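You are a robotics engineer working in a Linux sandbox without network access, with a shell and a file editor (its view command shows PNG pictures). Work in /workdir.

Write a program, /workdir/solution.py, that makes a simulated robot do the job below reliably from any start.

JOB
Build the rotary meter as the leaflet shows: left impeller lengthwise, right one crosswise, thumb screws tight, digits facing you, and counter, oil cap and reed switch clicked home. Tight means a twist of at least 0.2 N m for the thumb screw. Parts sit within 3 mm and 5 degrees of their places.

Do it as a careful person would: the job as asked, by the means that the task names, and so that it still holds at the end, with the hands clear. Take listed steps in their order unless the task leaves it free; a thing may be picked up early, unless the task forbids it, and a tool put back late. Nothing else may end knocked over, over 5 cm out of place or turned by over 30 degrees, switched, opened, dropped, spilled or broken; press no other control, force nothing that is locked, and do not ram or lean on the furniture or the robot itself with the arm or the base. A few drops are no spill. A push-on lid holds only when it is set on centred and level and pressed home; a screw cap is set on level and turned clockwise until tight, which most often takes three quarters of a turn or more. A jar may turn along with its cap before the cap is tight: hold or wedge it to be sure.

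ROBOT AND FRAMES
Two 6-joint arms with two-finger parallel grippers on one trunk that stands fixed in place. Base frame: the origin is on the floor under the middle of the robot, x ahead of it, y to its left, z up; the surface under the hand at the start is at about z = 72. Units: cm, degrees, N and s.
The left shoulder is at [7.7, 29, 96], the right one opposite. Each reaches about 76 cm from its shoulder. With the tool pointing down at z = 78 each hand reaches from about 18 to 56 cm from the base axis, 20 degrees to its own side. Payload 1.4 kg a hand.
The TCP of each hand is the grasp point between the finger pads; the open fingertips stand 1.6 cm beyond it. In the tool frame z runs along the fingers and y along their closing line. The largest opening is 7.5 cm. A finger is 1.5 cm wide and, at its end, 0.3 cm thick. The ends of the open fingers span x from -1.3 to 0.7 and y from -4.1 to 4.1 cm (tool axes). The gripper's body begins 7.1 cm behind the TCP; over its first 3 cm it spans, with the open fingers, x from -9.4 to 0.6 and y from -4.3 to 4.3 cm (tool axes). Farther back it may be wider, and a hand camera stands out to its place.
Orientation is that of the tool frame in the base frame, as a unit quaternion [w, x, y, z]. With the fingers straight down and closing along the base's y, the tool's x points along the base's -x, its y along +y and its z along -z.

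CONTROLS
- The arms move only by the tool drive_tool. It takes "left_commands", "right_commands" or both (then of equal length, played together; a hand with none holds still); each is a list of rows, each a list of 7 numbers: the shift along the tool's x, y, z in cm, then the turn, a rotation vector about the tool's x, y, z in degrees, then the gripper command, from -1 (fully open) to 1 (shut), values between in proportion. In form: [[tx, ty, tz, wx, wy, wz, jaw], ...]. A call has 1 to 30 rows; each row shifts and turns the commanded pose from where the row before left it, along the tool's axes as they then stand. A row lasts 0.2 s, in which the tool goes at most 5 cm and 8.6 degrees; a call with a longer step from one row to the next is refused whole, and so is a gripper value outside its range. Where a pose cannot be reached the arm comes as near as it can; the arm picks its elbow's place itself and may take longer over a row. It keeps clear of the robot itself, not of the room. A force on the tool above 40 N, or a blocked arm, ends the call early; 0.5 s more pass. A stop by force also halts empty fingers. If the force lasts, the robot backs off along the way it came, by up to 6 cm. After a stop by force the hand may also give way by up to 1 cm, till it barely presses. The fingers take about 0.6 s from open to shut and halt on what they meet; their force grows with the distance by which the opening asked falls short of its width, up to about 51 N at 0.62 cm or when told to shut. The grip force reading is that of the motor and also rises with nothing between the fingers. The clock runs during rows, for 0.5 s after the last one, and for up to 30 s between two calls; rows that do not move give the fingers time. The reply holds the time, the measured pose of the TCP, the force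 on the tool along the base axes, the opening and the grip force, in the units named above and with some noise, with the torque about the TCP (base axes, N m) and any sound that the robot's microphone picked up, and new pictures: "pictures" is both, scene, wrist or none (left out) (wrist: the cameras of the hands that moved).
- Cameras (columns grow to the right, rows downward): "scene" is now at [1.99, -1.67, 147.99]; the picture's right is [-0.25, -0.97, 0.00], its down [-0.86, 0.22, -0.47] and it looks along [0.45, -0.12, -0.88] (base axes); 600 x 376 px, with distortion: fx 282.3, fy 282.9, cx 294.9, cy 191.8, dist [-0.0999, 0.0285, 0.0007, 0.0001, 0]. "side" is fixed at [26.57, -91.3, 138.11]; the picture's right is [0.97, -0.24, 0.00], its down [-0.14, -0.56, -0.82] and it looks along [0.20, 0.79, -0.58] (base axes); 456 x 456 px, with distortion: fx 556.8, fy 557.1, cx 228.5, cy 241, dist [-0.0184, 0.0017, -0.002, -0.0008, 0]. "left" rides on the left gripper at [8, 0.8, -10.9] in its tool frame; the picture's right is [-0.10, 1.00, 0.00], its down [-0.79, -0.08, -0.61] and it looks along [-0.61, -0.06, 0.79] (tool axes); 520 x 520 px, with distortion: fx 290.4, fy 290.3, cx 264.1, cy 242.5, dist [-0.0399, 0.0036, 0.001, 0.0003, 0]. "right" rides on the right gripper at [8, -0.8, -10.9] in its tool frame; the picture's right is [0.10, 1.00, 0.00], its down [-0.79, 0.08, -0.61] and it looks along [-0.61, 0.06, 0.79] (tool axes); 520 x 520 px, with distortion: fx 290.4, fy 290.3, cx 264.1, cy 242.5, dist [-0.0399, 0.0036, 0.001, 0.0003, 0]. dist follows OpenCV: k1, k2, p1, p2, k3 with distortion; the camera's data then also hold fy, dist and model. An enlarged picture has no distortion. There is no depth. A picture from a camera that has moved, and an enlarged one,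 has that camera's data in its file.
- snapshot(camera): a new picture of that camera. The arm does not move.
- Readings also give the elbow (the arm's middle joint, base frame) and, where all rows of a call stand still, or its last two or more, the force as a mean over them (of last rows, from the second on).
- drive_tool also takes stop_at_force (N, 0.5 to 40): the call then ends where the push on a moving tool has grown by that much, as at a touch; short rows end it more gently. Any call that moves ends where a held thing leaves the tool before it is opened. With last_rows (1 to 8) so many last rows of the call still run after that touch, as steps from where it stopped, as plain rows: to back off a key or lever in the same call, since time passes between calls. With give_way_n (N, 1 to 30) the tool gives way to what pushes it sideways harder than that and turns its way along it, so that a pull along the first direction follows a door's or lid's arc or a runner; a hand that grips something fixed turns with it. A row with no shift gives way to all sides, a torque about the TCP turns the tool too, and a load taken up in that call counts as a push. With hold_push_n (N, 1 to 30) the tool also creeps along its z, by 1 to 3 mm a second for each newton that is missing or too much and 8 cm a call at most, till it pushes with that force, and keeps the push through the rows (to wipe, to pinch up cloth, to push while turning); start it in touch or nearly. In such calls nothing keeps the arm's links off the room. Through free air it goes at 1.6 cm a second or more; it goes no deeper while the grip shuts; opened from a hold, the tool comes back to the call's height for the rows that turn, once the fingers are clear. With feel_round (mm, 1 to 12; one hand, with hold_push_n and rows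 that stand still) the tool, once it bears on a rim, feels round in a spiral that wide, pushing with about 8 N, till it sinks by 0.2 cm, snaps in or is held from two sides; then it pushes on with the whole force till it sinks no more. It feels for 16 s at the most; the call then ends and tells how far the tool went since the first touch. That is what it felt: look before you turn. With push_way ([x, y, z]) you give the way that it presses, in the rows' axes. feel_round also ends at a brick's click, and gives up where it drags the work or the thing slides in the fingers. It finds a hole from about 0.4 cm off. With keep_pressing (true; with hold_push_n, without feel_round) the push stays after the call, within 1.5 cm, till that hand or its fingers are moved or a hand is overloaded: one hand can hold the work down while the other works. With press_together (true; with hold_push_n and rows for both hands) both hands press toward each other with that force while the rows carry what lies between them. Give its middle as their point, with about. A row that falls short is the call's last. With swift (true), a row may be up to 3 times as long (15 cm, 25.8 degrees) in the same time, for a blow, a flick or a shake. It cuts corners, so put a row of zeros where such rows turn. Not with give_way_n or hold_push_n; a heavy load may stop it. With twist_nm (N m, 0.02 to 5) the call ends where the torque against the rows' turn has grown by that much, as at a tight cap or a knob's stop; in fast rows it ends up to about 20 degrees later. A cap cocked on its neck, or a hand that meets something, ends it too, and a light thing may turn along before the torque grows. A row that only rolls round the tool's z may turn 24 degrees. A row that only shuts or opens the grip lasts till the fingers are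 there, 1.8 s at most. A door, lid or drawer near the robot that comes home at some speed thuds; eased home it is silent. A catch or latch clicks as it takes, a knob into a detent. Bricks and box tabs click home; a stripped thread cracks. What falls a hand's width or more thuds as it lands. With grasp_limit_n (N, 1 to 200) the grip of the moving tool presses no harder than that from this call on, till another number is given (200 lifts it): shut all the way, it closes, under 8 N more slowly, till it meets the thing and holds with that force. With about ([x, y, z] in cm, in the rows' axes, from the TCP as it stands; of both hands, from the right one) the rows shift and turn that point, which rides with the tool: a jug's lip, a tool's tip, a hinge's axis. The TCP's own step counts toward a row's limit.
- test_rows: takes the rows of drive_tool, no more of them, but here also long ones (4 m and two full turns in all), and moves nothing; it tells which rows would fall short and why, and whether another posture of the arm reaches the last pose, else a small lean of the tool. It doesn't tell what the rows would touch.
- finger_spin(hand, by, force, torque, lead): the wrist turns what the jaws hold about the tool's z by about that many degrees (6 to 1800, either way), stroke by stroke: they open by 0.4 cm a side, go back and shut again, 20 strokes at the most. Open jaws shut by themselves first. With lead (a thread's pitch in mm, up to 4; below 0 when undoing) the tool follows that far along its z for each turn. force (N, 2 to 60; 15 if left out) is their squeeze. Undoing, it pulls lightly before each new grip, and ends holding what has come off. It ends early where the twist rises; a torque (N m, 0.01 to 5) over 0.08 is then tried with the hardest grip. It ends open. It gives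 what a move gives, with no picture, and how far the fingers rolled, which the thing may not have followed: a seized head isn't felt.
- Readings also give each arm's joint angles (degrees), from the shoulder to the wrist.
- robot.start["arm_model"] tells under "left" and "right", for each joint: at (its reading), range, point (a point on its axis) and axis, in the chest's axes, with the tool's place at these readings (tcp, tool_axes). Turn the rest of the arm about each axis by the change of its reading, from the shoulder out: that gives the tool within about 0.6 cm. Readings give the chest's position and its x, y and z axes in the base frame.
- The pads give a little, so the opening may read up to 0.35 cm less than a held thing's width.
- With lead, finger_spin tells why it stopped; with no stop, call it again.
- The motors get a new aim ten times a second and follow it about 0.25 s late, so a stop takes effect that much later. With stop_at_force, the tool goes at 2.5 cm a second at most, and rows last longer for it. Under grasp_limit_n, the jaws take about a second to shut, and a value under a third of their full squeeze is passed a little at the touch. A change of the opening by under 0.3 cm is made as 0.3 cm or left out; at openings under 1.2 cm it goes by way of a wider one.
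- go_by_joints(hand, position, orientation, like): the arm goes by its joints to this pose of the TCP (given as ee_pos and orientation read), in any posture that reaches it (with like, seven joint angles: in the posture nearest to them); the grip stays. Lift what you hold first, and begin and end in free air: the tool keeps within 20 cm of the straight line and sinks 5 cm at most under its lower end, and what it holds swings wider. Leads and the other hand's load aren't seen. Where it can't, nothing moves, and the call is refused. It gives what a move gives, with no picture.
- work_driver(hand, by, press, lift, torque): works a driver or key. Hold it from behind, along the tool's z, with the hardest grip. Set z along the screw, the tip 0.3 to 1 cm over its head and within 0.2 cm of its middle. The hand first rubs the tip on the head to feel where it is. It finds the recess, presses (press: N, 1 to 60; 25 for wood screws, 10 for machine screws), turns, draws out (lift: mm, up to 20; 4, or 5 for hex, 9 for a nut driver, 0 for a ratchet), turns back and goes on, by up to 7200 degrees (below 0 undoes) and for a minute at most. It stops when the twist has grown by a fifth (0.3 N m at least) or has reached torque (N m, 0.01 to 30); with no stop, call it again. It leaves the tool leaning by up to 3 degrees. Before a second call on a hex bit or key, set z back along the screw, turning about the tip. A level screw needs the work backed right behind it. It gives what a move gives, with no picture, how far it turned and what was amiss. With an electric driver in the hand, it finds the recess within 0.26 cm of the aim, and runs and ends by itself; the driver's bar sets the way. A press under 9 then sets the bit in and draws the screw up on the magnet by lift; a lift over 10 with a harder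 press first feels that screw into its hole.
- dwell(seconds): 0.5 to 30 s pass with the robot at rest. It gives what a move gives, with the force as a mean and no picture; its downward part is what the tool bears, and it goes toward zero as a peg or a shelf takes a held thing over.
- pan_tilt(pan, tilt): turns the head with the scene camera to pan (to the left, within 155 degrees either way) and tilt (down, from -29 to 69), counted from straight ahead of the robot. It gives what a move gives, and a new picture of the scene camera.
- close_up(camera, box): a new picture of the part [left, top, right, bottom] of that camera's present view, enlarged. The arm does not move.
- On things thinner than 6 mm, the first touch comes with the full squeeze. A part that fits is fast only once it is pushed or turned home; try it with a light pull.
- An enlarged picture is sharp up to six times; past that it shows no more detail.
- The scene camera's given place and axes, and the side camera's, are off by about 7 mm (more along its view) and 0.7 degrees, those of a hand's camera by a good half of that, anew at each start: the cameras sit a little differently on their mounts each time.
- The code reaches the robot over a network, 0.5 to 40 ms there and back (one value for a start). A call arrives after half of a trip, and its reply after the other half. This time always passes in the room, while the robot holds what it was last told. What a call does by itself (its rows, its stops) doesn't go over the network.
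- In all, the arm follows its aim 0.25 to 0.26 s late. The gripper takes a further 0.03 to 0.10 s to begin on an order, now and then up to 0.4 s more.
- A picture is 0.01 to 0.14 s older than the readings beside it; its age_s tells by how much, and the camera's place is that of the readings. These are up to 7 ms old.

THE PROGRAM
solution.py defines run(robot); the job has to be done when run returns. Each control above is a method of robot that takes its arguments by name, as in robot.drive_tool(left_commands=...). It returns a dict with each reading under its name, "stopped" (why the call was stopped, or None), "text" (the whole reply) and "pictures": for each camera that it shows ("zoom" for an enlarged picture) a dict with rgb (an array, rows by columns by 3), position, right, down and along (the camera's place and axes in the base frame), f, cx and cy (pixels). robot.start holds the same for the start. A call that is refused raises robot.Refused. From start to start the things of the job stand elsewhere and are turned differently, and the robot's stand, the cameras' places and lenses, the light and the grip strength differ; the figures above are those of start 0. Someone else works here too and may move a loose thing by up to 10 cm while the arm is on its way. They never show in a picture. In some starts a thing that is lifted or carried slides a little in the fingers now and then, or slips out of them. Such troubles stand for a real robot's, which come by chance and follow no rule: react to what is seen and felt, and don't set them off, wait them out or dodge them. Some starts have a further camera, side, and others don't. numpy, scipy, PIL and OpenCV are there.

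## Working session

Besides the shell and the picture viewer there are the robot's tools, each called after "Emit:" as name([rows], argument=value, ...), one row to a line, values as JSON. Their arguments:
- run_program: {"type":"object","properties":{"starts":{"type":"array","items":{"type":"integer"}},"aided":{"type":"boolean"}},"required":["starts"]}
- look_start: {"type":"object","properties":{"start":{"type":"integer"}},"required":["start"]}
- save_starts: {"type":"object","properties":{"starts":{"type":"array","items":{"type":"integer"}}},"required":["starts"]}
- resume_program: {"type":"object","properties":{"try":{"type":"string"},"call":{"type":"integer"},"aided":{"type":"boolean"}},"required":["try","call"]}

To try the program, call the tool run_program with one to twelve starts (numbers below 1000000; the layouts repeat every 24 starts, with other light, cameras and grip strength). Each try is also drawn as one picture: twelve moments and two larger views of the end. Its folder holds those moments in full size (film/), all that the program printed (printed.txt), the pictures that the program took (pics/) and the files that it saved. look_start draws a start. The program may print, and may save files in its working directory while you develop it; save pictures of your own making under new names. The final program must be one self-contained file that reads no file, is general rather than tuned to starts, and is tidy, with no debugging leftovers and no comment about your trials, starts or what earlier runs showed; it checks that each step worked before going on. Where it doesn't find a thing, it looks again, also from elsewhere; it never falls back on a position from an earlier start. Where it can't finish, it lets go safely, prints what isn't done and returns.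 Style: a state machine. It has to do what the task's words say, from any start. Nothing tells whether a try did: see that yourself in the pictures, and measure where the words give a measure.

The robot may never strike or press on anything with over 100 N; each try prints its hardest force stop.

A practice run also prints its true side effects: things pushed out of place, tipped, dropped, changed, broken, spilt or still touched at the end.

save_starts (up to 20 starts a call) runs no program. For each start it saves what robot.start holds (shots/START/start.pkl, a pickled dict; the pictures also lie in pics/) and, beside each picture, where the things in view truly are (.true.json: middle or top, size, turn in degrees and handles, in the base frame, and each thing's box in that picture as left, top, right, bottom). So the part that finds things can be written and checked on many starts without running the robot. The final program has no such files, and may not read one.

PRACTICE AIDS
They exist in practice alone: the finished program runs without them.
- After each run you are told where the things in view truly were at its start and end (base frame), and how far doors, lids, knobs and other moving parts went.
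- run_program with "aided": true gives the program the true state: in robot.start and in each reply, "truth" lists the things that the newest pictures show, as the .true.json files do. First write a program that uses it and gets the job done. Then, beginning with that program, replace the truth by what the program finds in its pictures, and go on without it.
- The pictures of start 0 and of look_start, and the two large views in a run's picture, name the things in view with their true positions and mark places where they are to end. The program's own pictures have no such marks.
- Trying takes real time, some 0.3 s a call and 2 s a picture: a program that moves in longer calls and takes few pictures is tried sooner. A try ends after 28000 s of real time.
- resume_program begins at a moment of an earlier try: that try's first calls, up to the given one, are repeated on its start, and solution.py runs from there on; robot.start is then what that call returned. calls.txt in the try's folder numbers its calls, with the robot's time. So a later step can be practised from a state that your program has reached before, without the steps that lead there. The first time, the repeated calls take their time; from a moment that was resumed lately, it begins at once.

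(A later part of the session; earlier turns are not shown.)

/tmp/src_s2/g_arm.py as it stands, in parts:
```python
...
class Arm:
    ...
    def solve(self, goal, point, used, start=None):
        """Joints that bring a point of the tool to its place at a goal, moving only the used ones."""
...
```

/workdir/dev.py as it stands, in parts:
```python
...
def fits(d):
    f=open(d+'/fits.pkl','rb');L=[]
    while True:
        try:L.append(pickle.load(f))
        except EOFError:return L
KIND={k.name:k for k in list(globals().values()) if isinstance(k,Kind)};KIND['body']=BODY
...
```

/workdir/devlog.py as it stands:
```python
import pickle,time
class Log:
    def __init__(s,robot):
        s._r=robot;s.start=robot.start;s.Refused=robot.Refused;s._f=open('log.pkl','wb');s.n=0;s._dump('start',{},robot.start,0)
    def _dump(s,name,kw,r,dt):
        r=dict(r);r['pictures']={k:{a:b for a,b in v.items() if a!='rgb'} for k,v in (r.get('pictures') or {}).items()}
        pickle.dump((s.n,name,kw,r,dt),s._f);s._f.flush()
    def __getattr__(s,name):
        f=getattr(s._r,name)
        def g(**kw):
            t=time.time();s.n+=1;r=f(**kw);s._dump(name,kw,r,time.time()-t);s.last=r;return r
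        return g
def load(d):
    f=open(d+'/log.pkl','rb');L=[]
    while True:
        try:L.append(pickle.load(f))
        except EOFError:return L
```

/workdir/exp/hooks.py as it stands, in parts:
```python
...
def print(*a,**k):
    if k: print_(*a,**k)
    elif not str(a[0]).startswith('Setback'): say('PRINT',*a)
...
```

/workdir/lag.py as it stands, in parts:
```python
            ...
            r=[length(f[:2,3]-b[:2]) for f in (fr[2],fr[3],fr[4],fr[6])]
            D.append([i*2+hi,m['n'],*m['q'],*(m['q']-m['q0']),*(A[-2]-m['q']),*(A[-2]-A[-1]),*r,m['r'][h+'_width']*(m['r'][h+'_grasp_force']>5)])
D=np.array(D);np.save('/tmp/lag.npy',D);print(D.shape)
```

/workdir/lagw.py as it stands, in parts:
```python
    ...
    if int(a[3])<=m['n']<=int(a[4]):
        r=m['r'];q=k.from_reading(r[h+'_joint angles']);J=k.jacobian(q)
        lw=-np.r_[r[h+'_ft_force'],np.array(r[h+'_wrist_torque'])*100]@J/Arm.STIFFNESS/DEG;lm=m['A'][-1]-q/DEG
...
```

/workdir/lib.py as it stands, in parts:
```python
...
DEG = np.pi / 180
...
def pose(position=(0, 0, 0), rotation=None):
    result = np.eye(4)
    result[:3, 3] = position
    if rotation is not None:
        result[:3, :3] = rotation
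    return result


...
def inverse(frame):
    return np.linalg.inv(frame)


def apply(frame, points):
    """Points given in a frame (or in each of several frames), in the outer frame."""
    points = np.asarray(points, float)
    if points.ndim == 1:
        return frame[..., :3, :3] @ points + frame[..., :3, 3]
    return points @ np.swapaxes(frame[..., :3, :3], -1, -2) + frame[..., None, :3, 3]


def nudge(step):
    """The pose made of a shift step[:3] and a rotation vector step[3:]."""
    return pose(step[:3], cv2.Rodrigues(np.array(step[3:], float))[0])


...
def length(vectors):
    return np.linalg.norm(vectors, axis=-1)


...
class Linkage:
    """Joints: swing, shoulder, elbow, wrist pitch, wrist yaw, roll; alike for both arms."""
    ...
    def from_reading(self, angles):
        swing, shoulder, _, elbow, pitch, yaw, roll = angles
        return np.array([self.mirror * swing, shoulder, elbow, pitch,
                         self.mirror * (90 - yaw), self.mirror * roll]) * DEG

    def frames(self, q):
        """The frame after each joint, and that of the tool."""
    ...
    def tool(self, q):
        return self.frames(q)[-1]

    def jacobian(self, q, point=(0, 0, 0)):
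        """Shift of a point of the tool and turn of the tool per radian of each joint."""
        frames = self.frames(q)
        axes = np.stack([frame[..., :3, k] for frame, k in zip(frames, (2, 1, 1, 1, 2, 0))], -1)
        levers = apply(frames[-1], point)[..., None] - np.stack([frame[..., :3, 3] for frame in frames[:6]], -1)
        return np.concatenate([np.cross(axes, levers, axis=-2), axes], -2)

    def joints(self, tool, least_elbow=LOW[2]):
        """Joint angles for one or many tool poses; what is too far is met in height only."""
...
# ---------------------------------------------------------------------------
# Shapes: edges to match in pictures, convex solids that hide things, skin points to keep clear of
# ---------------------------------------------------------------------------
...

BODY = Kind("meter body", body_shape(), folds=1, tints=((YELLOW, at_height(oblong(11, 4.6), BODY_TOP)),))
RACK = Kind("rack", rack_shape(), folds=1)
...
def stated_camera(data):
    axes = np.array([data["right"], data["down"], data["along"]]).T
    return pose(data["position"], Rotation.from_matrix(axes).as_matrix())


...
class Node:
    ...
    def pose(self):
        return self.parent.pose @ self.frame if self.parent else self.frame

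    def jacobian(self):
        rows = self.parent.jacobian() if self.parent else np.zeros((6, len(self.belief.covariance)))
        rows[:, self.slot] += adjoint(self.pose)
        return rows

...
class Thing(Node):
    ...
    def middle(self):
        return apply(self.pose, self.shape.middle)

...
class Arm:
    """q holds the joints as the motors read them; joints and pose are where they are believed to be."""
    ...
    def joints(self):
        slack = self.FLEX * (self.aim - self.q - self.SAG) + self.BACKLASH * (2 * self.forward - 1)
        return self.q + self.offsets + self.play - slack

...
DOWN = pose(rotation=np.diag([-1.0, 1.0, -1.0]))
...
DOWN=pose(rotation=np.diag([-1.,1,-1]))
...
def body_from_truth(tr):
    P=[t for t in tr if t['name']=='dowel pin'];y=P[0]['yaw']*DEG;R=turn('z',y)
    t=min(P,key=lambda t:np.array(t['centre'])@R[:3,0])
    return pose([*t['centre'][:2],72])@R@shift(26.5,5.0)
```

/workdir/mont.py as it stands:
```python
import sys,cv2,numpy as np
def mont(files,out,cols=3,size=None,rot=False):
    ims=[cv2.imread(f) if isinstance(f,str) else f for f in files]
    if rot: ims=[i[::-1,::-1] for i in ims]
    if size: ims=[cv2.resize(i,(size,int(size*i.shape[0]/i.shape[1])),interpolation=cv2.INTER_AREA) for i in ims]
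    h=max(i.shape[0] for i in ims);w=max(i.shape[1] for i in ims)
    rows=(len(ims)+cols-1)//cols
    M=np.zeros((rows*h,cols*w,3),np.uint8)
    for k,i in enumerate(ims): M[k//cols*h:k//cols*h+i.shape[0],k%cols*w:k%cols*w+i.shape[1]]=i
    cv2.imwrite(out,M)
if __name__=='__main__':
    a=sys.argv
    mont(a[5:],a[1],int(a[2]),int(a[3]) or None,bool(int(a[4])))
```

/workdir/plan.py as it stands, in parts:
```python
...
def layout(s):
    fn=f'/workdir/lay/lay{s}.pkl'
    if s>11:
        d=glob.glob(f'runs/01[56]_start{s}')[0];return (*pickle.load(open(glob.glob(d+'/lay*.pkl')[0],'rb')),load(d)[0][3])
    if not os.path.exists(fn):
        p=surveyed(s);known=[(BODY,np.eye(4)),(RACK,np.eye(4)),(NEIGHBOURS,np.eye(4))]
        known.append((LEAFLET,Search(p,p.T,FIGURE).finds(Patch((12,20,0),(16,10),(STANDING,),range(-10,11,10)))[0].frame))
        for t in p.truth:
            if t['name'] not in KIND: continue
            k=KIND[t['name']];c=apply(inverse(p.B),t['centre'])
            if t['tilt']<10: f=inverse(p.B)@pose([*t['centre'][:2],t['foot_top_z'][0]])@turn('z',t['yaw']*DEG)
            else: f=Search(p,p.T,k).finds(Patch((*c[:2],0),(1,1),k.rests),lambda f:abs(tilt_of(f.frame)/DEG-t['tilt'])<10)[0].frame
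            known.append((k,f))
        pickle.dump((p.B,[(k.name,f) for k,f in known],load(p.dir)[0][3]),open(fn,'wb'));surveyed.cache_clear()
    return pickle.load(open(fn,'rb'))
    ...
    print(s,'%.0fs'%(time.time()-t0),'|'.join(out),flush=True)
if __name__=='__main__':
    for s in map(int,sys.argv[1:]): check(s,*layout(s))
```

```bash
cd /workdir && cat > am.py <<'EOF'
# arm error model comparison against truth
from dev import *
from scipy.optimize import least_squares
def data(run,side):
    d=glob.glob('runs/'+run.replace('_','_start'))[0];L=load(d);k=Linkage(L[0][3],side)
    B=body_from_truth(L[0][3]['truth']);F=[];f=open(d+'/fits.pkl','rb')
    try:
        while 1: F.append(pickle.load(f))
    except EOFError: pass
    Q={};W={}
    for n,name,kw,r,dt in L:
        if side+'_ee_pos' in r and r.get(side+'_joint angles'):
            q=k.from_reading(r[side+'_joint angles']);w=r[side+'_grasp_force']
        Q[n]=q;W[n]=w
    mount=inverse(k.tool(Q[0]))@stated_camera(L[0][3]['pictures'][side]);D=[]
    for x in F:
        if x['cam']!=side or x['match']<.7: continue
        n=x['n']
        if x['name']=='meter body': D.append((n,Q[n],apply(x['frame'],(0,0,5.9)),apply(B,(0,0,5.9)),x['frame'][:3,:3],B[:3,:3]))
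        elif x['name'] in KIND and W[n]<5:
            kd=KIND[x['name']];p=apply(x['frame'],kd.shape.middle);g=apply(k.tool(Q[n])@mount,p)
            c=[t for t in L[n][3].get('truth',[]) if t['name']==x['name'] and t['tilt']<2 and length(t['centre']-g)<2.5]
            if len(c)==1: D.append((n,Q[n],p,np.r_[c[0]['centre'][:2],c[0]['foot_top_z'][0]+kd.shape.middle[2]],None,None))
    return k,mount,D
def fit(k,mount,D,model):
    q=np.array([d[1] for d in D]);p=np.array([d[2] for d in D]);P=np.array([d[3] for d in D]);ib=[i for i,d in enumerate(D) if d[4] is not None]
    R=np.array([D[i][4] for i in ib]);RB=D[ib[0]][5]
    sd=np.r_[[6*DEG if 'j' in model else 1e-5]*6,.4,.4,.4,[.5*DEG]*3,[3 if 'b' in model else 1e-4]*3,[6*DEG if 't' in model else 1e-5]*3,[6*DEG if 'w' in model else 1e-5]*3,[.1 if 's' in model else 1e-6]*6,[.5 if 'g' in model else 1e-6]*2]
    def res(x,full=False):
        x=x*sd;qq=q+x[:6]+x[21:27]*(q-Arm.USUAL_POSTURE)
        Fr=k.frames(q);r=lambda i:length((Fr[i][:,:3,3]-k.base)[:,:2])
        qq[:,1]+=x[27]*(r(4)-45)*DEG;qq[:,2]+=x[28]*(r(4)-r(2)-25)*DEG
        T=k.tool(qq)@nudge(np.r_[0,0,0,x[15:18]]);T[:,:3,:3]=nudge(np.r_[0,0,0,x[18:21]])[:3,:3]@T[:,:3,:3]
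        C=pose(x[12:15])@T@mount@nudge(x[6:12])
        e=np.einsum('nij,nj->ni',C[:,:3,:3],p)+C[:,:3,3]-P;er=Rotation.from_matrix(C[ib,:3,:3]@R@RB.T).as_rotvec()/DEG
        return (e,er,x) if full else np.r_[e.ravel()/.12,er.ravel()/.25,x/sd]
    s=least_squares(res,np.zeros(len(sd)),loss='soft_l1');return (s.cost,*res(s.x,True))
if __name__=='__main__':
  np.set_printoptions(precision=1,suppress=True,linewidth=200)
  for run in sys.argv[2:]:
    for side in('left','right'):
        k,m,D=data(run,side);print(run,side,len(D))
        for model in sys.argv[1].split(','):
            c,e,er,x=fit(k,m,D,model)
            print(re.sub(' +',' ',' '.join(map(str,(' ',model,'%.0f'%c,'rms %.2f %.2f'%(np.sqrt((e**2).mean()),np.sqrt((er**2).mean())),*[v for c_,v in (('j',x[:6]/DEG),('b',x[12:15]),('t',x[15:18]/DEG),('w',x[18:21]/DEG),('s',x[21:27]*100),('g',x[27:]*10)) if c_ in model],'m',x[6:9])))))
EOF
./py am.py j,jb,jt,jw,js,jg 028_85 028_87 025_43
```

```text
028_85 left 13
 j 30 rms 0.21 0.11 [ 0.8 3.4 -4.9 5.1 0.5 3.2] m [-0. 0.2 0.5]
 jb 12 rms 0.09 0.11 [-0.2 1.5 -0.1 3. 0.8 2.2] [ 1.5 -0.2 0.6] m [-0.1 0.2 0.3]
 jt 29 rms 0.21 0.12 [ 0.9 3.3 -4.6 4.8 0.4 1.9] [-0.5 0.5 1.4] m [0.1 0.1 0.4]
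 jw 27 rms 0.20 0.09 [ 1.2 2.8 -3.4 3.3 -0.5 3. ] [1.4 0.1 0. ] m [-0.1 0.2 0.2]
 js 14 rms 0.11 0.10 [-0.2 4.5 -7. 5.9 0.8 3.1] [-1.8 -2.5 -1.6 -1.6 -0.7 0.2] m [0. 0.1 0.4]
 jg 27 rms 0.19 0.11 [ 0.9 3.6 -5.6 5. 0.5 3.2] [-0.5 2.1] m [-0.1 0.2 0.4]
028_85 right 100
 j 473 rms 0.38 0.26 [-1.2 3.5 -5.8 6.9 0.9 -2.7] m [-0.1 -0.1 -0.2]
 jb 101 rms 0.10 0.17 [-0.1 -0.6 1. 4.5 0.9 -1.6] [ 2.3 -0. -0.4] m [-0.2 0.2 -0.5]
 jt 472 rms 0.38 0.26 [-1.2 3.5 -5.8 6.9 0.9 -2.1] [-0.5 -0.1 -0.6] m [-0.1 -0.1 -0.2]
 jw 392 rms 0.37 0.19 [-1.3 1.5 -2.3 3.1 1.1 -0.2] [-1.2 2.2 2.5] m [-0.2 -0.2 -0.2]
 js 158 rms 0.15 0.21 [ 0. 4.3 -5.5 6.2 0.9 -2.6] [-5.3 -2.3 0.4 -1.2 1. 0.3] m [-0.1 0.4 -0.6]
 jg 400 rms 0.36 0.20 [-1.2 4.2 -5.8 6.2 0.9 -2.7] [-0.8 0.3] m [-0.1 0.2 -0.7]
028_87 left 67
 j 80 rms 0.12 0.15 [-0.6 0.4 0.1 -0.9 1. -0.3] m [-0.2 0.2 0.4]
 jb 58 rms 0.09 0.15 [-0.3 1.4 -0.4 -1.4 0.9 -0. ] [-0.4 -0. 0.6] m [-0.1 0.1 0.4]
 jt 79 rms 0.12 0.15 [-0.6 0.4 0.1 -0.9 1. -0.7] [-0.5 -0.3 0.4] m [-0. 0.2 0.4]
 jw 68 rms 0.11 0.13 [-0.6 0.7 -0.3 -0.2 0.7 -0.3] [-0.2 -1. 0.1] m [-0. 0.3 0.4]
 js 52 rms 0.09 0.14 [-0.5 -0.2 0.7 -1.3 0.8 -0.3] [ 0.1 1.3 -0.2 -0.4 0.2 -0.1] m [-0.2 0.2 0.4]
 jg 53 rms 0.09 0.13 [-0.5 -0.1 0.7 -1.3 0.9 -0.3] [ 0.3 -0.1] m [-0.2 0.2 0.4]
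028_87 right 68
 j 267 rms 0.30 0.26 [ 0.9 -2.2 4.5 -5.9 0.7 -1.9] m [-0. 0.2 -0.3]
 jb 52 rms 0.08 0.16 [-0.2 -0.2 0.8 -4.4 0.7 -2.9] [-1.5 0.1 0.1] m [ 0.1 0. -0.2]
 jt 267 rms 0.30 0.25 [ 0.9 -2.2 4.5 -5.9 0.7 -1.1] [-0.3 0.3 -0.8] m [-0. 0.1 -0.3]
 jw 197 rms 0.24 0.25 [ 0.5 -0. 1.2 -2.2 1.9 -2.7] [ 0.8 -2.9 -0.6] m [-0. 0.4 -0.4]
 js 119 rms 0.15 0.21 [-0. -3.4 4.5 -5.5 0.7 -1.8] [ 3. 1.3 -1.8 -1.1 -1.2 -0.3] m [-0. -0.2 0. ]
 jg 234 rms 0.27 0.19 [ 0.9 -2.7 5.1 -6.1 0.7 -1.9] [0.5 0.2] m [-0. 0.1 -0.2]
025_43 left 7
 j 6 rms 0.07 0.14 [-0.7 0.1 -0.5 0.3 0.4 0.8] m [-0.3 0.1 -0.4]
 jb 4 rms 0.06 0.14 [-1. 1.1 -1.2 -0.2 0.5 0.5] [-0.3 0.6 0.8] m [-0.2 -0.1 -0.1]
 jt 5 rms 0.07 0.15 [-0.7 0.2 -0.8 0.6 0.4 -1. ] [ 0.3 -0.5 1.8] m [-0.2 0.1 -0.4]
 jw 5 rms 0.06 0.16 [-0.6 1.1 -3. 2.8 0. 0.7] [-0.6 -1.1 -0. ] m [-0.2 0. -0.2]
 js 3 rms 0.06 0.08 [-1.2 -1.2 -0.5 -0.3 0.1 0.8] [-1.2 -0.6 -3.3 -0. -3.8 0.2] m [-0.2 -0. -0. ]
 jg 4 rms 0.07 0.10 [-0.6 -0.9 0.2 -0. 0.3 0.8] [0.4 1.2] m [-0.3 -0. -0.2]
025_43 right 127
 j 319 rms 0.22 0.18 [ 0.4 1.5 -1.8 1.6 -1.6 -3.2] m [-0.4 -0.4 -0.6]
 jb 135 rms 0.11 0.17 [ 0.3 -0.1 0.7 1. -1.6 -3.2] [ 0.8 0.3 -0.2] m [-0.3 -0.4 -0.6]
 jt 319 rms 0.22 0.18 [ 0.4 1.5 -1.8 1.6 -1.6 -4.4] [ 0.1 -0.2 1.2] m [-0.3 -0.4 -0.6]
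 jw 298 rms 0.21 0.16 [ 0.2 0.7 -0.7 0.4 -1.2 -3. ] [-0.7 0.7 0.3] m [-0.4 -0.5 -0.5]
 js 135 rms 0.11 0.17 [ 0.9 1.8 -1.8 1.5 -1.6 -3.2] [-2.7 -0.7 0.5 0.2 0.5 0.3] m [-0.3 -0.3 -0.6]
 jg 288 rms 0.21 0.18 [ 0.4 1.6 -1.8 1.4 -1.6 -3.2] [-0.3 0.2] m [-0.4 -0.4 -0.6]
```

```bash
cd /workdir && cat > /tmp/t.py <<'EOF'
from am import *
np.set_printoptions(precision=2,suppress=True,linewidth=200)
R=[]
for d in sorted(glob.glob('runs/02[358]_*')):
    run=d[5:].replace('start','');st=load(d)[0][3]
    for side in('left','right'):
        try: k,m,D=data(run,side)
        except Exception as e: continue
        if len(D)<45: continue
        R.append((run,side,k,m,D,k.from_reading(st[side+'_joint angles']),fit(k,m,D,'jb')))
pickle.dump(R,open('/tmp/am.pkl','wb'))
X=np.array([r[-1][3] for r in R]);print(len(R),'rms',np.mean([np.sqrt((r[-1][1]**2).mean()) for r in R]))
print('j mean',X[:,:6].mean(0)/DEG,'sd',X[:,:6].std(0)/DEG);print('mount',X[:,6:9].mean(0),X[:,6:9].std(0),X[:,9:12].mean(0)/DEG,X[:,9:12].std(0)/DEG);print('b',X[:,12:15].mean(0),X[:,12:15].std(0))
for nm,f in (('start',lambda r:r[5]),('usual',lambda r:Arm.USUAL_POSTURE),('meter',lambda r:r[2].joints(pose((45,-12,80))@DOWN)),('front',lambda r:r[2].joints(pose((40,r[2].base[1],76))@DOWN))):
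    E=np.array([x[12:15]+(r[2].tool(f(r)+x[:6])-r[2].tool(f(r)))[:3,3] for r,x in zip(R,X)]);print(nm,E.mean(0),E.std(0))
print(np.sort(abs(X[:,3:6]/DEG),0)[::3].T)
EOF
./py /tmp/t.py
```

```text
22 rms 0.12345560313205853
j mean [-0.02  0.23  0.16  0.55  0.13 -0.17] sd [0.39 0.39 0.46 2.84 1.41 2.22]
mount [ 0.02  0.04 -0.08] [0.21 0.24 0.4 ] [-0.06  0.06  0.04] [0.21 0.17 0.12]
b [ 0.38 -0.07 -0.06] [1.17 0.21 0.29]
start [ 0.14 -0.24 -0.17] [0.13 0.49 0.13]
usual [-0.01 -0.06 -0.15] [0.08 0.09 0.12]
meter [ 0.03 -0.22 -0.22] [0.1  0.46 0.16]
front [-0.03 -0.06 -0.15] [0.08 0.08 0.12]
[[0.09 0.28 0.75 1.39 1.8  2.45 4.43 7.01]
 [0.08 0.72 0.86 0.89 1.35 1.56 1.88 2.62]
 [0.03 0.68 0.88 1.59 2.11 2.65 3.22 4.12]]
```

```bash
cd /workdir && cat > /tmp/t.py <<'EOF'
from am import *
np.set_printoptions(precision=2,suppress=True,linewidth=200)
R=pickle.load(open('/tmp/am.pkl','rb'));P_=[]
for run,side,k,m,D,q0,f in R:
    ib=[i for i,d in enumerate(D) if d[4] is not None];q=np.array([d[1] for d in D])
    Fr=k.frames(q);J=k.jacobian(q,(-4,0,-13))[:,2];r=lambda i:length((Fr[i][:,:3,3]-k.base)[:,:2])
    P_.append((k,m,q,np.array([d[2] for d in D]),np.array([d[3] for d in D]),ib,np.array([D[i][4] for i in ib]),D[ib[0]][5],-J))
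sd=np.r_[np.array([.5,.5,.5,3,2,2.5])*DEG,.3,.3,.45,[.4*DEG]*3]
def res(x,g,p):
    k,m,q,p,P,ib,R,RB,G=p;x=x*sd;q0=Arm.USUAL_POSTURE+np.r_[0,g[0],g[1],g[2],0,0]*10*DEG
    qq=q+x[:6]+G*np.r_[0,g[3]/45,g[4]/30,g[5]/15,g[5]/15,0]*DEG
    C=pose((k.tool(q0)-k.tool(q0+x[:6]))[:3,3]+g[6:9])@k.tool(qq)@m@nudge(x[6:12])
    e=np.einsum('nij,nj->ni',C[:,:3,:3],p)+C[:,:3,3]-P;er=Rotation.from_matrix(C[ib,:3,:3]@R@RB.T).as_rotvec()/DEG
    r=np.r_[e.ravel()/.1,er.ravel()/.2];return np.r_[r/(1+(r/2)**2)**.25,x/sd]
def jac(f,x): r=f(x);return r,np.array([(f(x+1e-4*e)-r)/1e-4 for e in np.eye(len(x))]).T
for free in ([],[0,1,2],[3],[3,4,5],[6,7,8],range(9)):
    g=np.zeros(9);X=np.zeros((len(P_),12));W=np.full(9,1e8);W[list(free)]=1
    for it in range(14):
        H=np.diag(W);b=W*g;c=0;S=[]
        for x,p in zip(X,P_):
            r,J=jac(lambda v:res(v[:12],v[12:],p),np.r_[x,g]);A,B=J[:,:12],J[:,12:];Ai=np.linalg.pinv(A);Bp=B-A@(Ai@B);H+=Bp.T@Bp;b+=Bp.T@r;c+=r@r;S.append((Ai@r,Ai@B))
        dg=-np.linalg.solve(H,b)*(it>4);g+=.6*dg
        for x,(u,V) in zip(X,S): x-=.6*(u+V@dg)
    print(list(free),'%.0f'%c,g,(X*sd)[:,:6].mean(0)/DEG,(X*sd)[:,:6].std(0)/DEG,(X*sd)[:,6:9].mean(0))
EOF
./py /tmp/t.py
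```

```text
[] 6777 [ 0.  0.  0.  0.  0.  0. -0. -0. -0.] [0.02 0.22 0.18 0.57 0.12 0.56] [0.39 0.32 0.35 2.92 1.41 2.16] [-0.13 -0.08  0.  ]
[0, 1, 2] 6749 [-0.56 -0.25  0.9   0.    0.    0.   -0.   -0.   -0.  ] [-0.01  0.22  0.2   0.53  0.12  0.51] [0.37 0.31 0.38 2.85 1.41 2.18] [-0.12 -0.08  0.01]
[3] 6170 [-0.   -0.   -0.    0.36 -0.    0.    0.   -0.    0.  ] [-0.08 -0.42  0.5   0.49  0.12  0.1 ] [0.37 0.3  0.34 2.92 1.41 2.1 ] [-0.06  0.06 -0.08]
[3, 4, 5] 6017 [-0.   -0.   -0.    0.6  -0.23  0.2   0.   -0.    0.  ] [-0.03 -0.73  0.57  0.66  0.12  0.14] [0.38 0.29 0.34 2.89 1.41 2.09] [-0.05  0.1  -0.12]
[6, 7, 8] 6443 [-0.   -0.   -0.    0.    0.    0.   -0.02 -0.07 -0.15] [-0.02  0.18  0.22  0.54  0.12 -0.18] [0.38 0.28 0.32 2.9  1.41 2.1 ] [ 0.02  0.03 -0.08]
[0, 1, 2, 3, 4, 5, 6, 7, 8] 5683 [-0.14 -1.44  1.58  0.94 -0.1   0.46  0.07 -0.04  0.34] [-0.02 -1.14  0.56  0.61  0.12 -0.17] [0.37 0.27 0.41 2.76 1.41 2.12] [ 0.02  0.01 -0.02]
```

```bash
cd /workdir && wc -l src/*.py && cat src/a_geom.py src/b_kin.py
```

```text
    94 src/a_geom.py
    73 src/b_kin.py
   139 src/c_shape.py
   324 src/d_parts.py
   373 src/e_picture.py
   156 src/f_belief.py
   276 src/g_arm.py
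   318 src/h_plan.py
   252 src/i_scene.py
   343 src/j_transfer.py
   183 src/k_job.py
  2531 total
import collections
import contextlib
import enum
import functools
import itertools
import re
from dataclasses import dataclass

import cv2
import numpy as np
from scipy.linalg import block_diag
from scipy.ndimage import maximum_filter1d
from scipy.spatial import ConvexHull, KDTree
from scipy.spatial.transform import Rotation

DEG = np.pi / 180
UP = np.array([0.0, 0.0, 1.0])


# ---------------------------------------------------------------------------
# Poses: 4 x 4 matrices, lengths in cm, angles in radians
# ---------------------------------------------------------------------------

def pose(position=(0, 0, 0), rotation=None):
    result = np.eye(4)
    result[:3, 3] = position
    if rotation is not None:
        result[:3, :3] = rotation
    return result


def shift(x=0.0, y=0.0, z=0.0):
    return pose((x, y, z))


def turn(axis, angle):
    """Turn about the x, y or z axis; an array of angles gives an array of poses."""
    angle = np.asarray(angle, float)
    i, j = {"x": (1, 2), "y": (2, 0), "z": (0, 1)}[axis]
    result = np.tile(np.eye(4), angle.shape + (1, 1))
    result[..., i, i] = result[..., j, j] = np.cos(angle)
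    result[..., j, i] = np.sin(angle)
    result[..., i, j] = -np.sin(angle)
    return result


def inverse(frame):
    return np.linalg.inv(frame)


def apply(frame, points):
    """Points given in a frame (or in each of several frames), in the outer frame."""
    points = np.asarray(points, float)
    if points.ndim == 1:
        return frame[..., :3, :3] @ points + frame[..., :3, 3]
    return points @ np.swapaxes(frame[..., :3, :3], -1, -2) + frame[..., None, :3, 3]


def nudge(step):
    """The pose made of a shift step[:3] and a rotation vector step[3:]."""
    return pose(step[:3], cv2.Rodrigues(np.array(step[3:], float))[0])


def step_of(frame):
    """The reverse of nudge."""
    return np.r_[frame[:3, 3], Rotation.from_matrix(frame[:3, :3]).as_rotvec()]


def gap_between(start, end):
    """Shift and rotation vector from one pose to another, along the outer axes."""
    spin = Rotation.from_matrix(end[:3, :3] @ start[:3, :3].T).as_rotvec()
    return np.r_[end[:3, 3] - start[:3, 3], spin]


def length(vectors):
    return np.linalg.norm(vectors, axis=-1)


def unit(vectors):
    return vectors / np.maximum(length(vectors), 1e-12)[..., None]


def wrap(angle, period=2 * np.pi):
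    return (angle + period / 2) % period - period / 2


def yaw_of(frame):
    return np.arctan2(frame[1, 0], frame[0, 0])


def tilt_of(frame):
    return np.arccos(np.clip(frame[2, 2], -1, 1))


# ---------------------------------------------------------------------------
# Kinematics of one arm
# ---------------------------------------------------------------------------

class Linkage:
    """Joints: swing, shoulder, elbow, wrist pitch, wrist yaw, roll; alike for both arms."""

    SHOULDER, UPPER, FORE, FORE_SIDE, WRIST, HAND, CRANK = 2.0, 26.4, 24.5, 6.0, 7.39, 16.64, 4.4
    TOOL = pose((HAND, 0, -CRANK), [[0, 0, 1], [0, 1, 0], [-1, 0, 0]])
    LOW = np.array([-140, -80, 24, -84, -82, -113]) * DEG
    HIGH = np.array([140, 110, 165, 84, 82, 113]) * DEG
    BEYOND = np.array([5, 5, 6, 3.5, 5, 4.5]) * DEG     # so far the aims may lie outside that working range
    STRETCHED = 55 * DEG                                # with a straighter elbow, friction reads as a large force

    def __init__(self, start, side):
        chest = pose(start["chest position"], np.array(start["chest axes"]).T)
        points = apply(chest, start["arm_model"][side]["point"])
        self.base = np.r_[points[0, :2], points[1, 2]]
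        self.mirror = 1 if side == "right" else -1

    def from_reading(self, angles):
        swing, shoulder, _, elbow, pitch, yaw, roll = angles
        return np.array([self.mirror * swing, shoulder, elbow, pitch,
                         self.mirror * (90 - yaw), self.mirror * roll]) * DEG

    def frames(self, q):
        """The frame after each joint, and that of the tool."""
        q = np.moveaxis(np.asarray(q), -1, 0)
        links = (pose(self.base) @ turn("z", q[0]),
                 shift(self.SHOULDER) @ turn("y", q[1]),
                 shift(z=self.UPPER) @ turn("y", q[2] - np.pi / 2),
                 shift(self.FORE, 0, self.FORE_SIDE) @ turn("y", q[3]),
                 shift(self.WRIST) @ turn("z", q[4]),
                 turn("x", q[5]),
                 self.TOOL)
        return list(itertools.accumulate(links, np.matmul))

    def tool(self, q):
        return self.frames(q)[-1]

    def jacobian(self, q, point=(0, 0, 0)):
        """Shift of a point of the tool and turn of the tool per radian of each joint."""
        frames = self.frames(q)
        axes = np.stack([frame[..., :3, k] for frame, k in zip(frames, (2, 1, 1, 1, 2, 0))], -1)
        levers = apply(frames[-1], point)[..., None] - np.stack([frame[..., :3, 3] for frame in frames[:6]], -1)
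        return np.concatenate([np.cross(axes, levers, axis=-2), axes], -2)

    def joints(self, tool, least_elbow=LOW[2]):
        """Joint angles for one or many tool poses; what is too far is met in height only."""
        hand = tool @ inverse(self.TOOL)
        wrist = hand[..., :3, 3] - self.base
        swing = np.arctan2(wrist[..., 1], wrist[..., 0])
        local = turn("z", -swing) @ hand
        yaw = np.arcsin(np.clip(local[..., 1, 0], -1, 1))
        dip = np.arctan2(-local[..., 2, 0], local[..., 0, 0])
        roll = np.arctan2(-local[..., 1, 2], local[..., 1, 1])
        out = np.hypot(wrist[..., 0], wrist[..., 1]) - self.SHOULDER - self.WRIST * np.cos(dip)
        up = wrist[..., 2] + self.WRIST * np.sin(dip)
        fore = np.hypot(self.FORE, self.FORE_SIDE)
        least_bend = least_elbow - 1e-4 - np.arctan2(self.FORE_SIDE, self.FORE)
        longest = self.UPPER ** 2 + fore ** 2 + 2 * self.UPPER * fore * np.cos(least_bend)
        out = np.minimum(out, np.sqrt(np.maximum(longest - up ** 2, 0)))
        bend = np.arccos(np.clip((out ** 2 + up ** 2 - self.UPPER ** 2 - fore ** 2)
                                 / (2 * self.UPPER * fore), -1, 1))
        shoulder = np.arctan2(out, up) - np.arctan2(fore * np.sin(bend), self.UPPER + fore * np.cos(bend))
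        elbow = bend + np.arctan2(self.FORE_SIDE, self.FORE)
        return np.stack([swing, shoulder, elbow, dip + np.pi / 2 - shoulder - elbow, yaw, roll], -1)

    def margin(self, q):
        """How far the joints are from the nearest end of their working range."""
        return np.minimum(q - self.LOW, self.HIGH - q).min(-1)
```

```bash
cd /workdir && cat src/f_belief.py
```

```text
# ---------------------------------------------------------------------------
# What is believed about arms, cameras and things: one Kalman filter over a tree of frames
# ---------------------------------------------------------------------------

def adjoint(frame):
    """Carries a small shift and turn from a frame's own axes to the outer ones."""
    result = np.zeros((6, 6))
    result[:3, :3] = result[3:, 3:] = frame[:3, :3]
    result[:3, 3:] = np.cross(frame[:3, 3], frame[:3, :3].T).T
    return result


def doubt(shifts, degrees, axes=np.eye(3)):
    """A covariance from standard deviations of shift and turn along the rows of axes."""
    rows = np.kron(np.eye(2), axes) * np.r_[np.broadcast_to(shifts, 3), np.broadcast_to(degrees, 3) * DEG][:, None]
    return rows.T @ rows


class Belief:
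    def __init__(self):
        self.covariance = np.zeros((0, 0))
        self.corrections = []

    def add(self, covariance, correct):
        """Takes in six more unknowns; correct is called with each change of them."""
        size = len(self.covariance)
        self.covariance = block_diag(self.covariance, covariance)
        self.corrections.append(correct)
        return slice(size, size + 6)

    def reset(self, slot, covariance, kept=0.0):
        self.covariance[slot] *= kept
        self.covariance[:, slot] *= kept
        self.covariance[slot, slot] += (1 - kept ** 2) * covariance

    def learn(self, rows, prior, step, information):
        """Updates by a fit that began with the covariance prior and moved by step."""
        spread = self.covariance @ rows.T
        change = spread @ np.linalg.solve(prior, step)
        self.covariance -= spread @ np.linalg.solve(np.eye(6) + information @ prior, information) @ spread.T
        self.covariance = (self.covariance + self.covariance.T) / 2
        for correct, part in zip(self.corrections, change.reshape(-1, 6)):
            correct(part)


class Node:
    """An uncertain frame that rides on a parent: another node, an arm, or with None the robot's base."""

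    def __init__(self, belief, frame, covariance, parent=None):
        self.belief, self.frame, self.parent = belief, frame, parent
        self.slot = belief.add(covariance, self._correct)

    def _correct(self, step):
        self.frame = self.frame @ nudge(step)

    @property
    def pose(self):
        return self.parent.pose @ self.frame if self.parent else self.frame

    def jacobian(self):
        rows = self.parent.jacobian() if self.parent else np.zeros((6, len(self.belief.covariance)))
        rows[:, self.slot] += adjoint(self.pose)
        return rows

    def jacobian_from(self, other):
        """How this frame, as seen from another, moves along its own axes with each unknown."""
        return adjoint(inverse(self.pose)) @ (self.jacobian() - (other.jacobian() if other else 0))

    def put(self, frame, covariance, parent=None):
        self.frame, self.parent = frame, parent
        self.belief.reset(self.slot, covariance)

    def loosen(self, covariance):
        self.belief.covariance[self.slot, self.slot] += covariance

    def hand_to(self, parent):
        """Changes the parent, and keeps the pose and all that is known about it."""
        change = np.eye(len(self.belief.covariance))
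        change[self.slot] = self.jacobian_from(parent)
        self.belief.covariance = change @ self.belief.covariance @ change.T
        self.frame, self.parent = (inverse(parent.pose) @ self.pose if parent else self.pose), parent


class Thing(Node):
    def __init__(self, belief, kind):
        super().__init__(belief, np.eye(4), doubt(1, 1))
        self.kind, self.shape = kind, kind.shape
        self.found = False
        self.built = None           # the place at which it sits
        self.doubtful = False       # it lies flat, and has been seen from afar only

    @property
    def middle(self):
        return apply(self.pose, self.shape.middle)

    @property
    def corners(self):
        return apply(self.pose, self.shape.corners)


class Camera(Node):
    SHARPEST = 6.0

    def __init__(self, robot, name, belief, frame, covariance, parent):
        super().__init__(belief, frame, covariance, parent)
        data = robot.start["pictures"][name]
        self.robot, self.name = robot, name
        self.size = np.array(data["rgb"].shape[1::-1], float)
        self.lens = np.array([[data["f"], 0, data["cx"]], [0, data.get("fy", data["f"]), data["cy"]], [0, 0, 1]])
        self.distortion = np.array(data.get("dist", np.zeros(5)), float)

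    def pixels(self, points):
        """Where points of the base frame lie in the camera's full view."""
        seen = apply(inverse(self.pose), points)
        seen[:, 2] = np.maximum(seen[:, 2], length(seen[:, :2]) / 1.6)
        return cv2.projectPoints(seen, np.zeros(3), np.zeros(3), self.lens, self.distortion)[0][:, 0]

    def enlarged(self, middle, zoom):
        half = self.size / 2 / np.clip(zoom, 1.02, self.SHARPEST)
        middle = np.clip(middle, half + 0.5, self.size - 1.5 - half)
        box = np.r_[middle - half, middle + half].tolist()
        return self.robot.close_up(camera=self.name, box=box)["pictures"]["zoom"]

    def picture_of(self, points, margin):
        """An enlarged picture that just holds some points, with a margin in cm."""
        pixels = np.clip(self.pixels(points), 0, self.size)
        border = margin * self.lens[0, 0] / length(points.mean(0) - self.pose[:3, 3])
        zoom = (self.size / (np.ptp(pixels, axis=0) + 2 * border)).min()
        return Picture(self.enlarged((pixels.min(0) + pixels.max(0)) / 2, zoom))

    def mosaic_of(self, points, zoom):
        """A picture of some points that is put together from enlarged ones."""
        pixels = np.clip(self.pixels(points), 0, self.size)
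        stride = 0.93 * self.size / zoom
        counts = np.maximum(np.ceil(np.ptp(pixels, axis=0) / stride), 1)
        grid = itertools.product(*(np.arange(count) - (count - 1) / 2 for count in counts))
        middle = (pixels.min(0) + pixels.max(0)) / 2
        return Picture(stitched([self.enlarged(middle + stride * place, zoom) for place in grid]))


class Head:
    def __init__(self, robot, belief):
        self.robot, self.belief = robot, belief
        self.pose = stated_camera(robot.start["pictures"]["scene"])
        self.camera = Camera(robot, "scene", belief, np.eye(4), doubt((0.5, 0.5, 0.9), 0.5), self)

    def jacobian(self):
        return np.zeros((6, len(self.belief.covariance)))

    def turn_to(self, point):
        x, y, z = point - self.pose[:3, 3]
        reply = self.robot.pan_tilt(pan=float(np.arctan2(y, x) / DEG),
                                    tilt=float(min(np.arctan2(-z, np.hypot(x, y)) / DEG, 68)))
        self.pose = stated_camera(reply["pictures"]["scene"])
```

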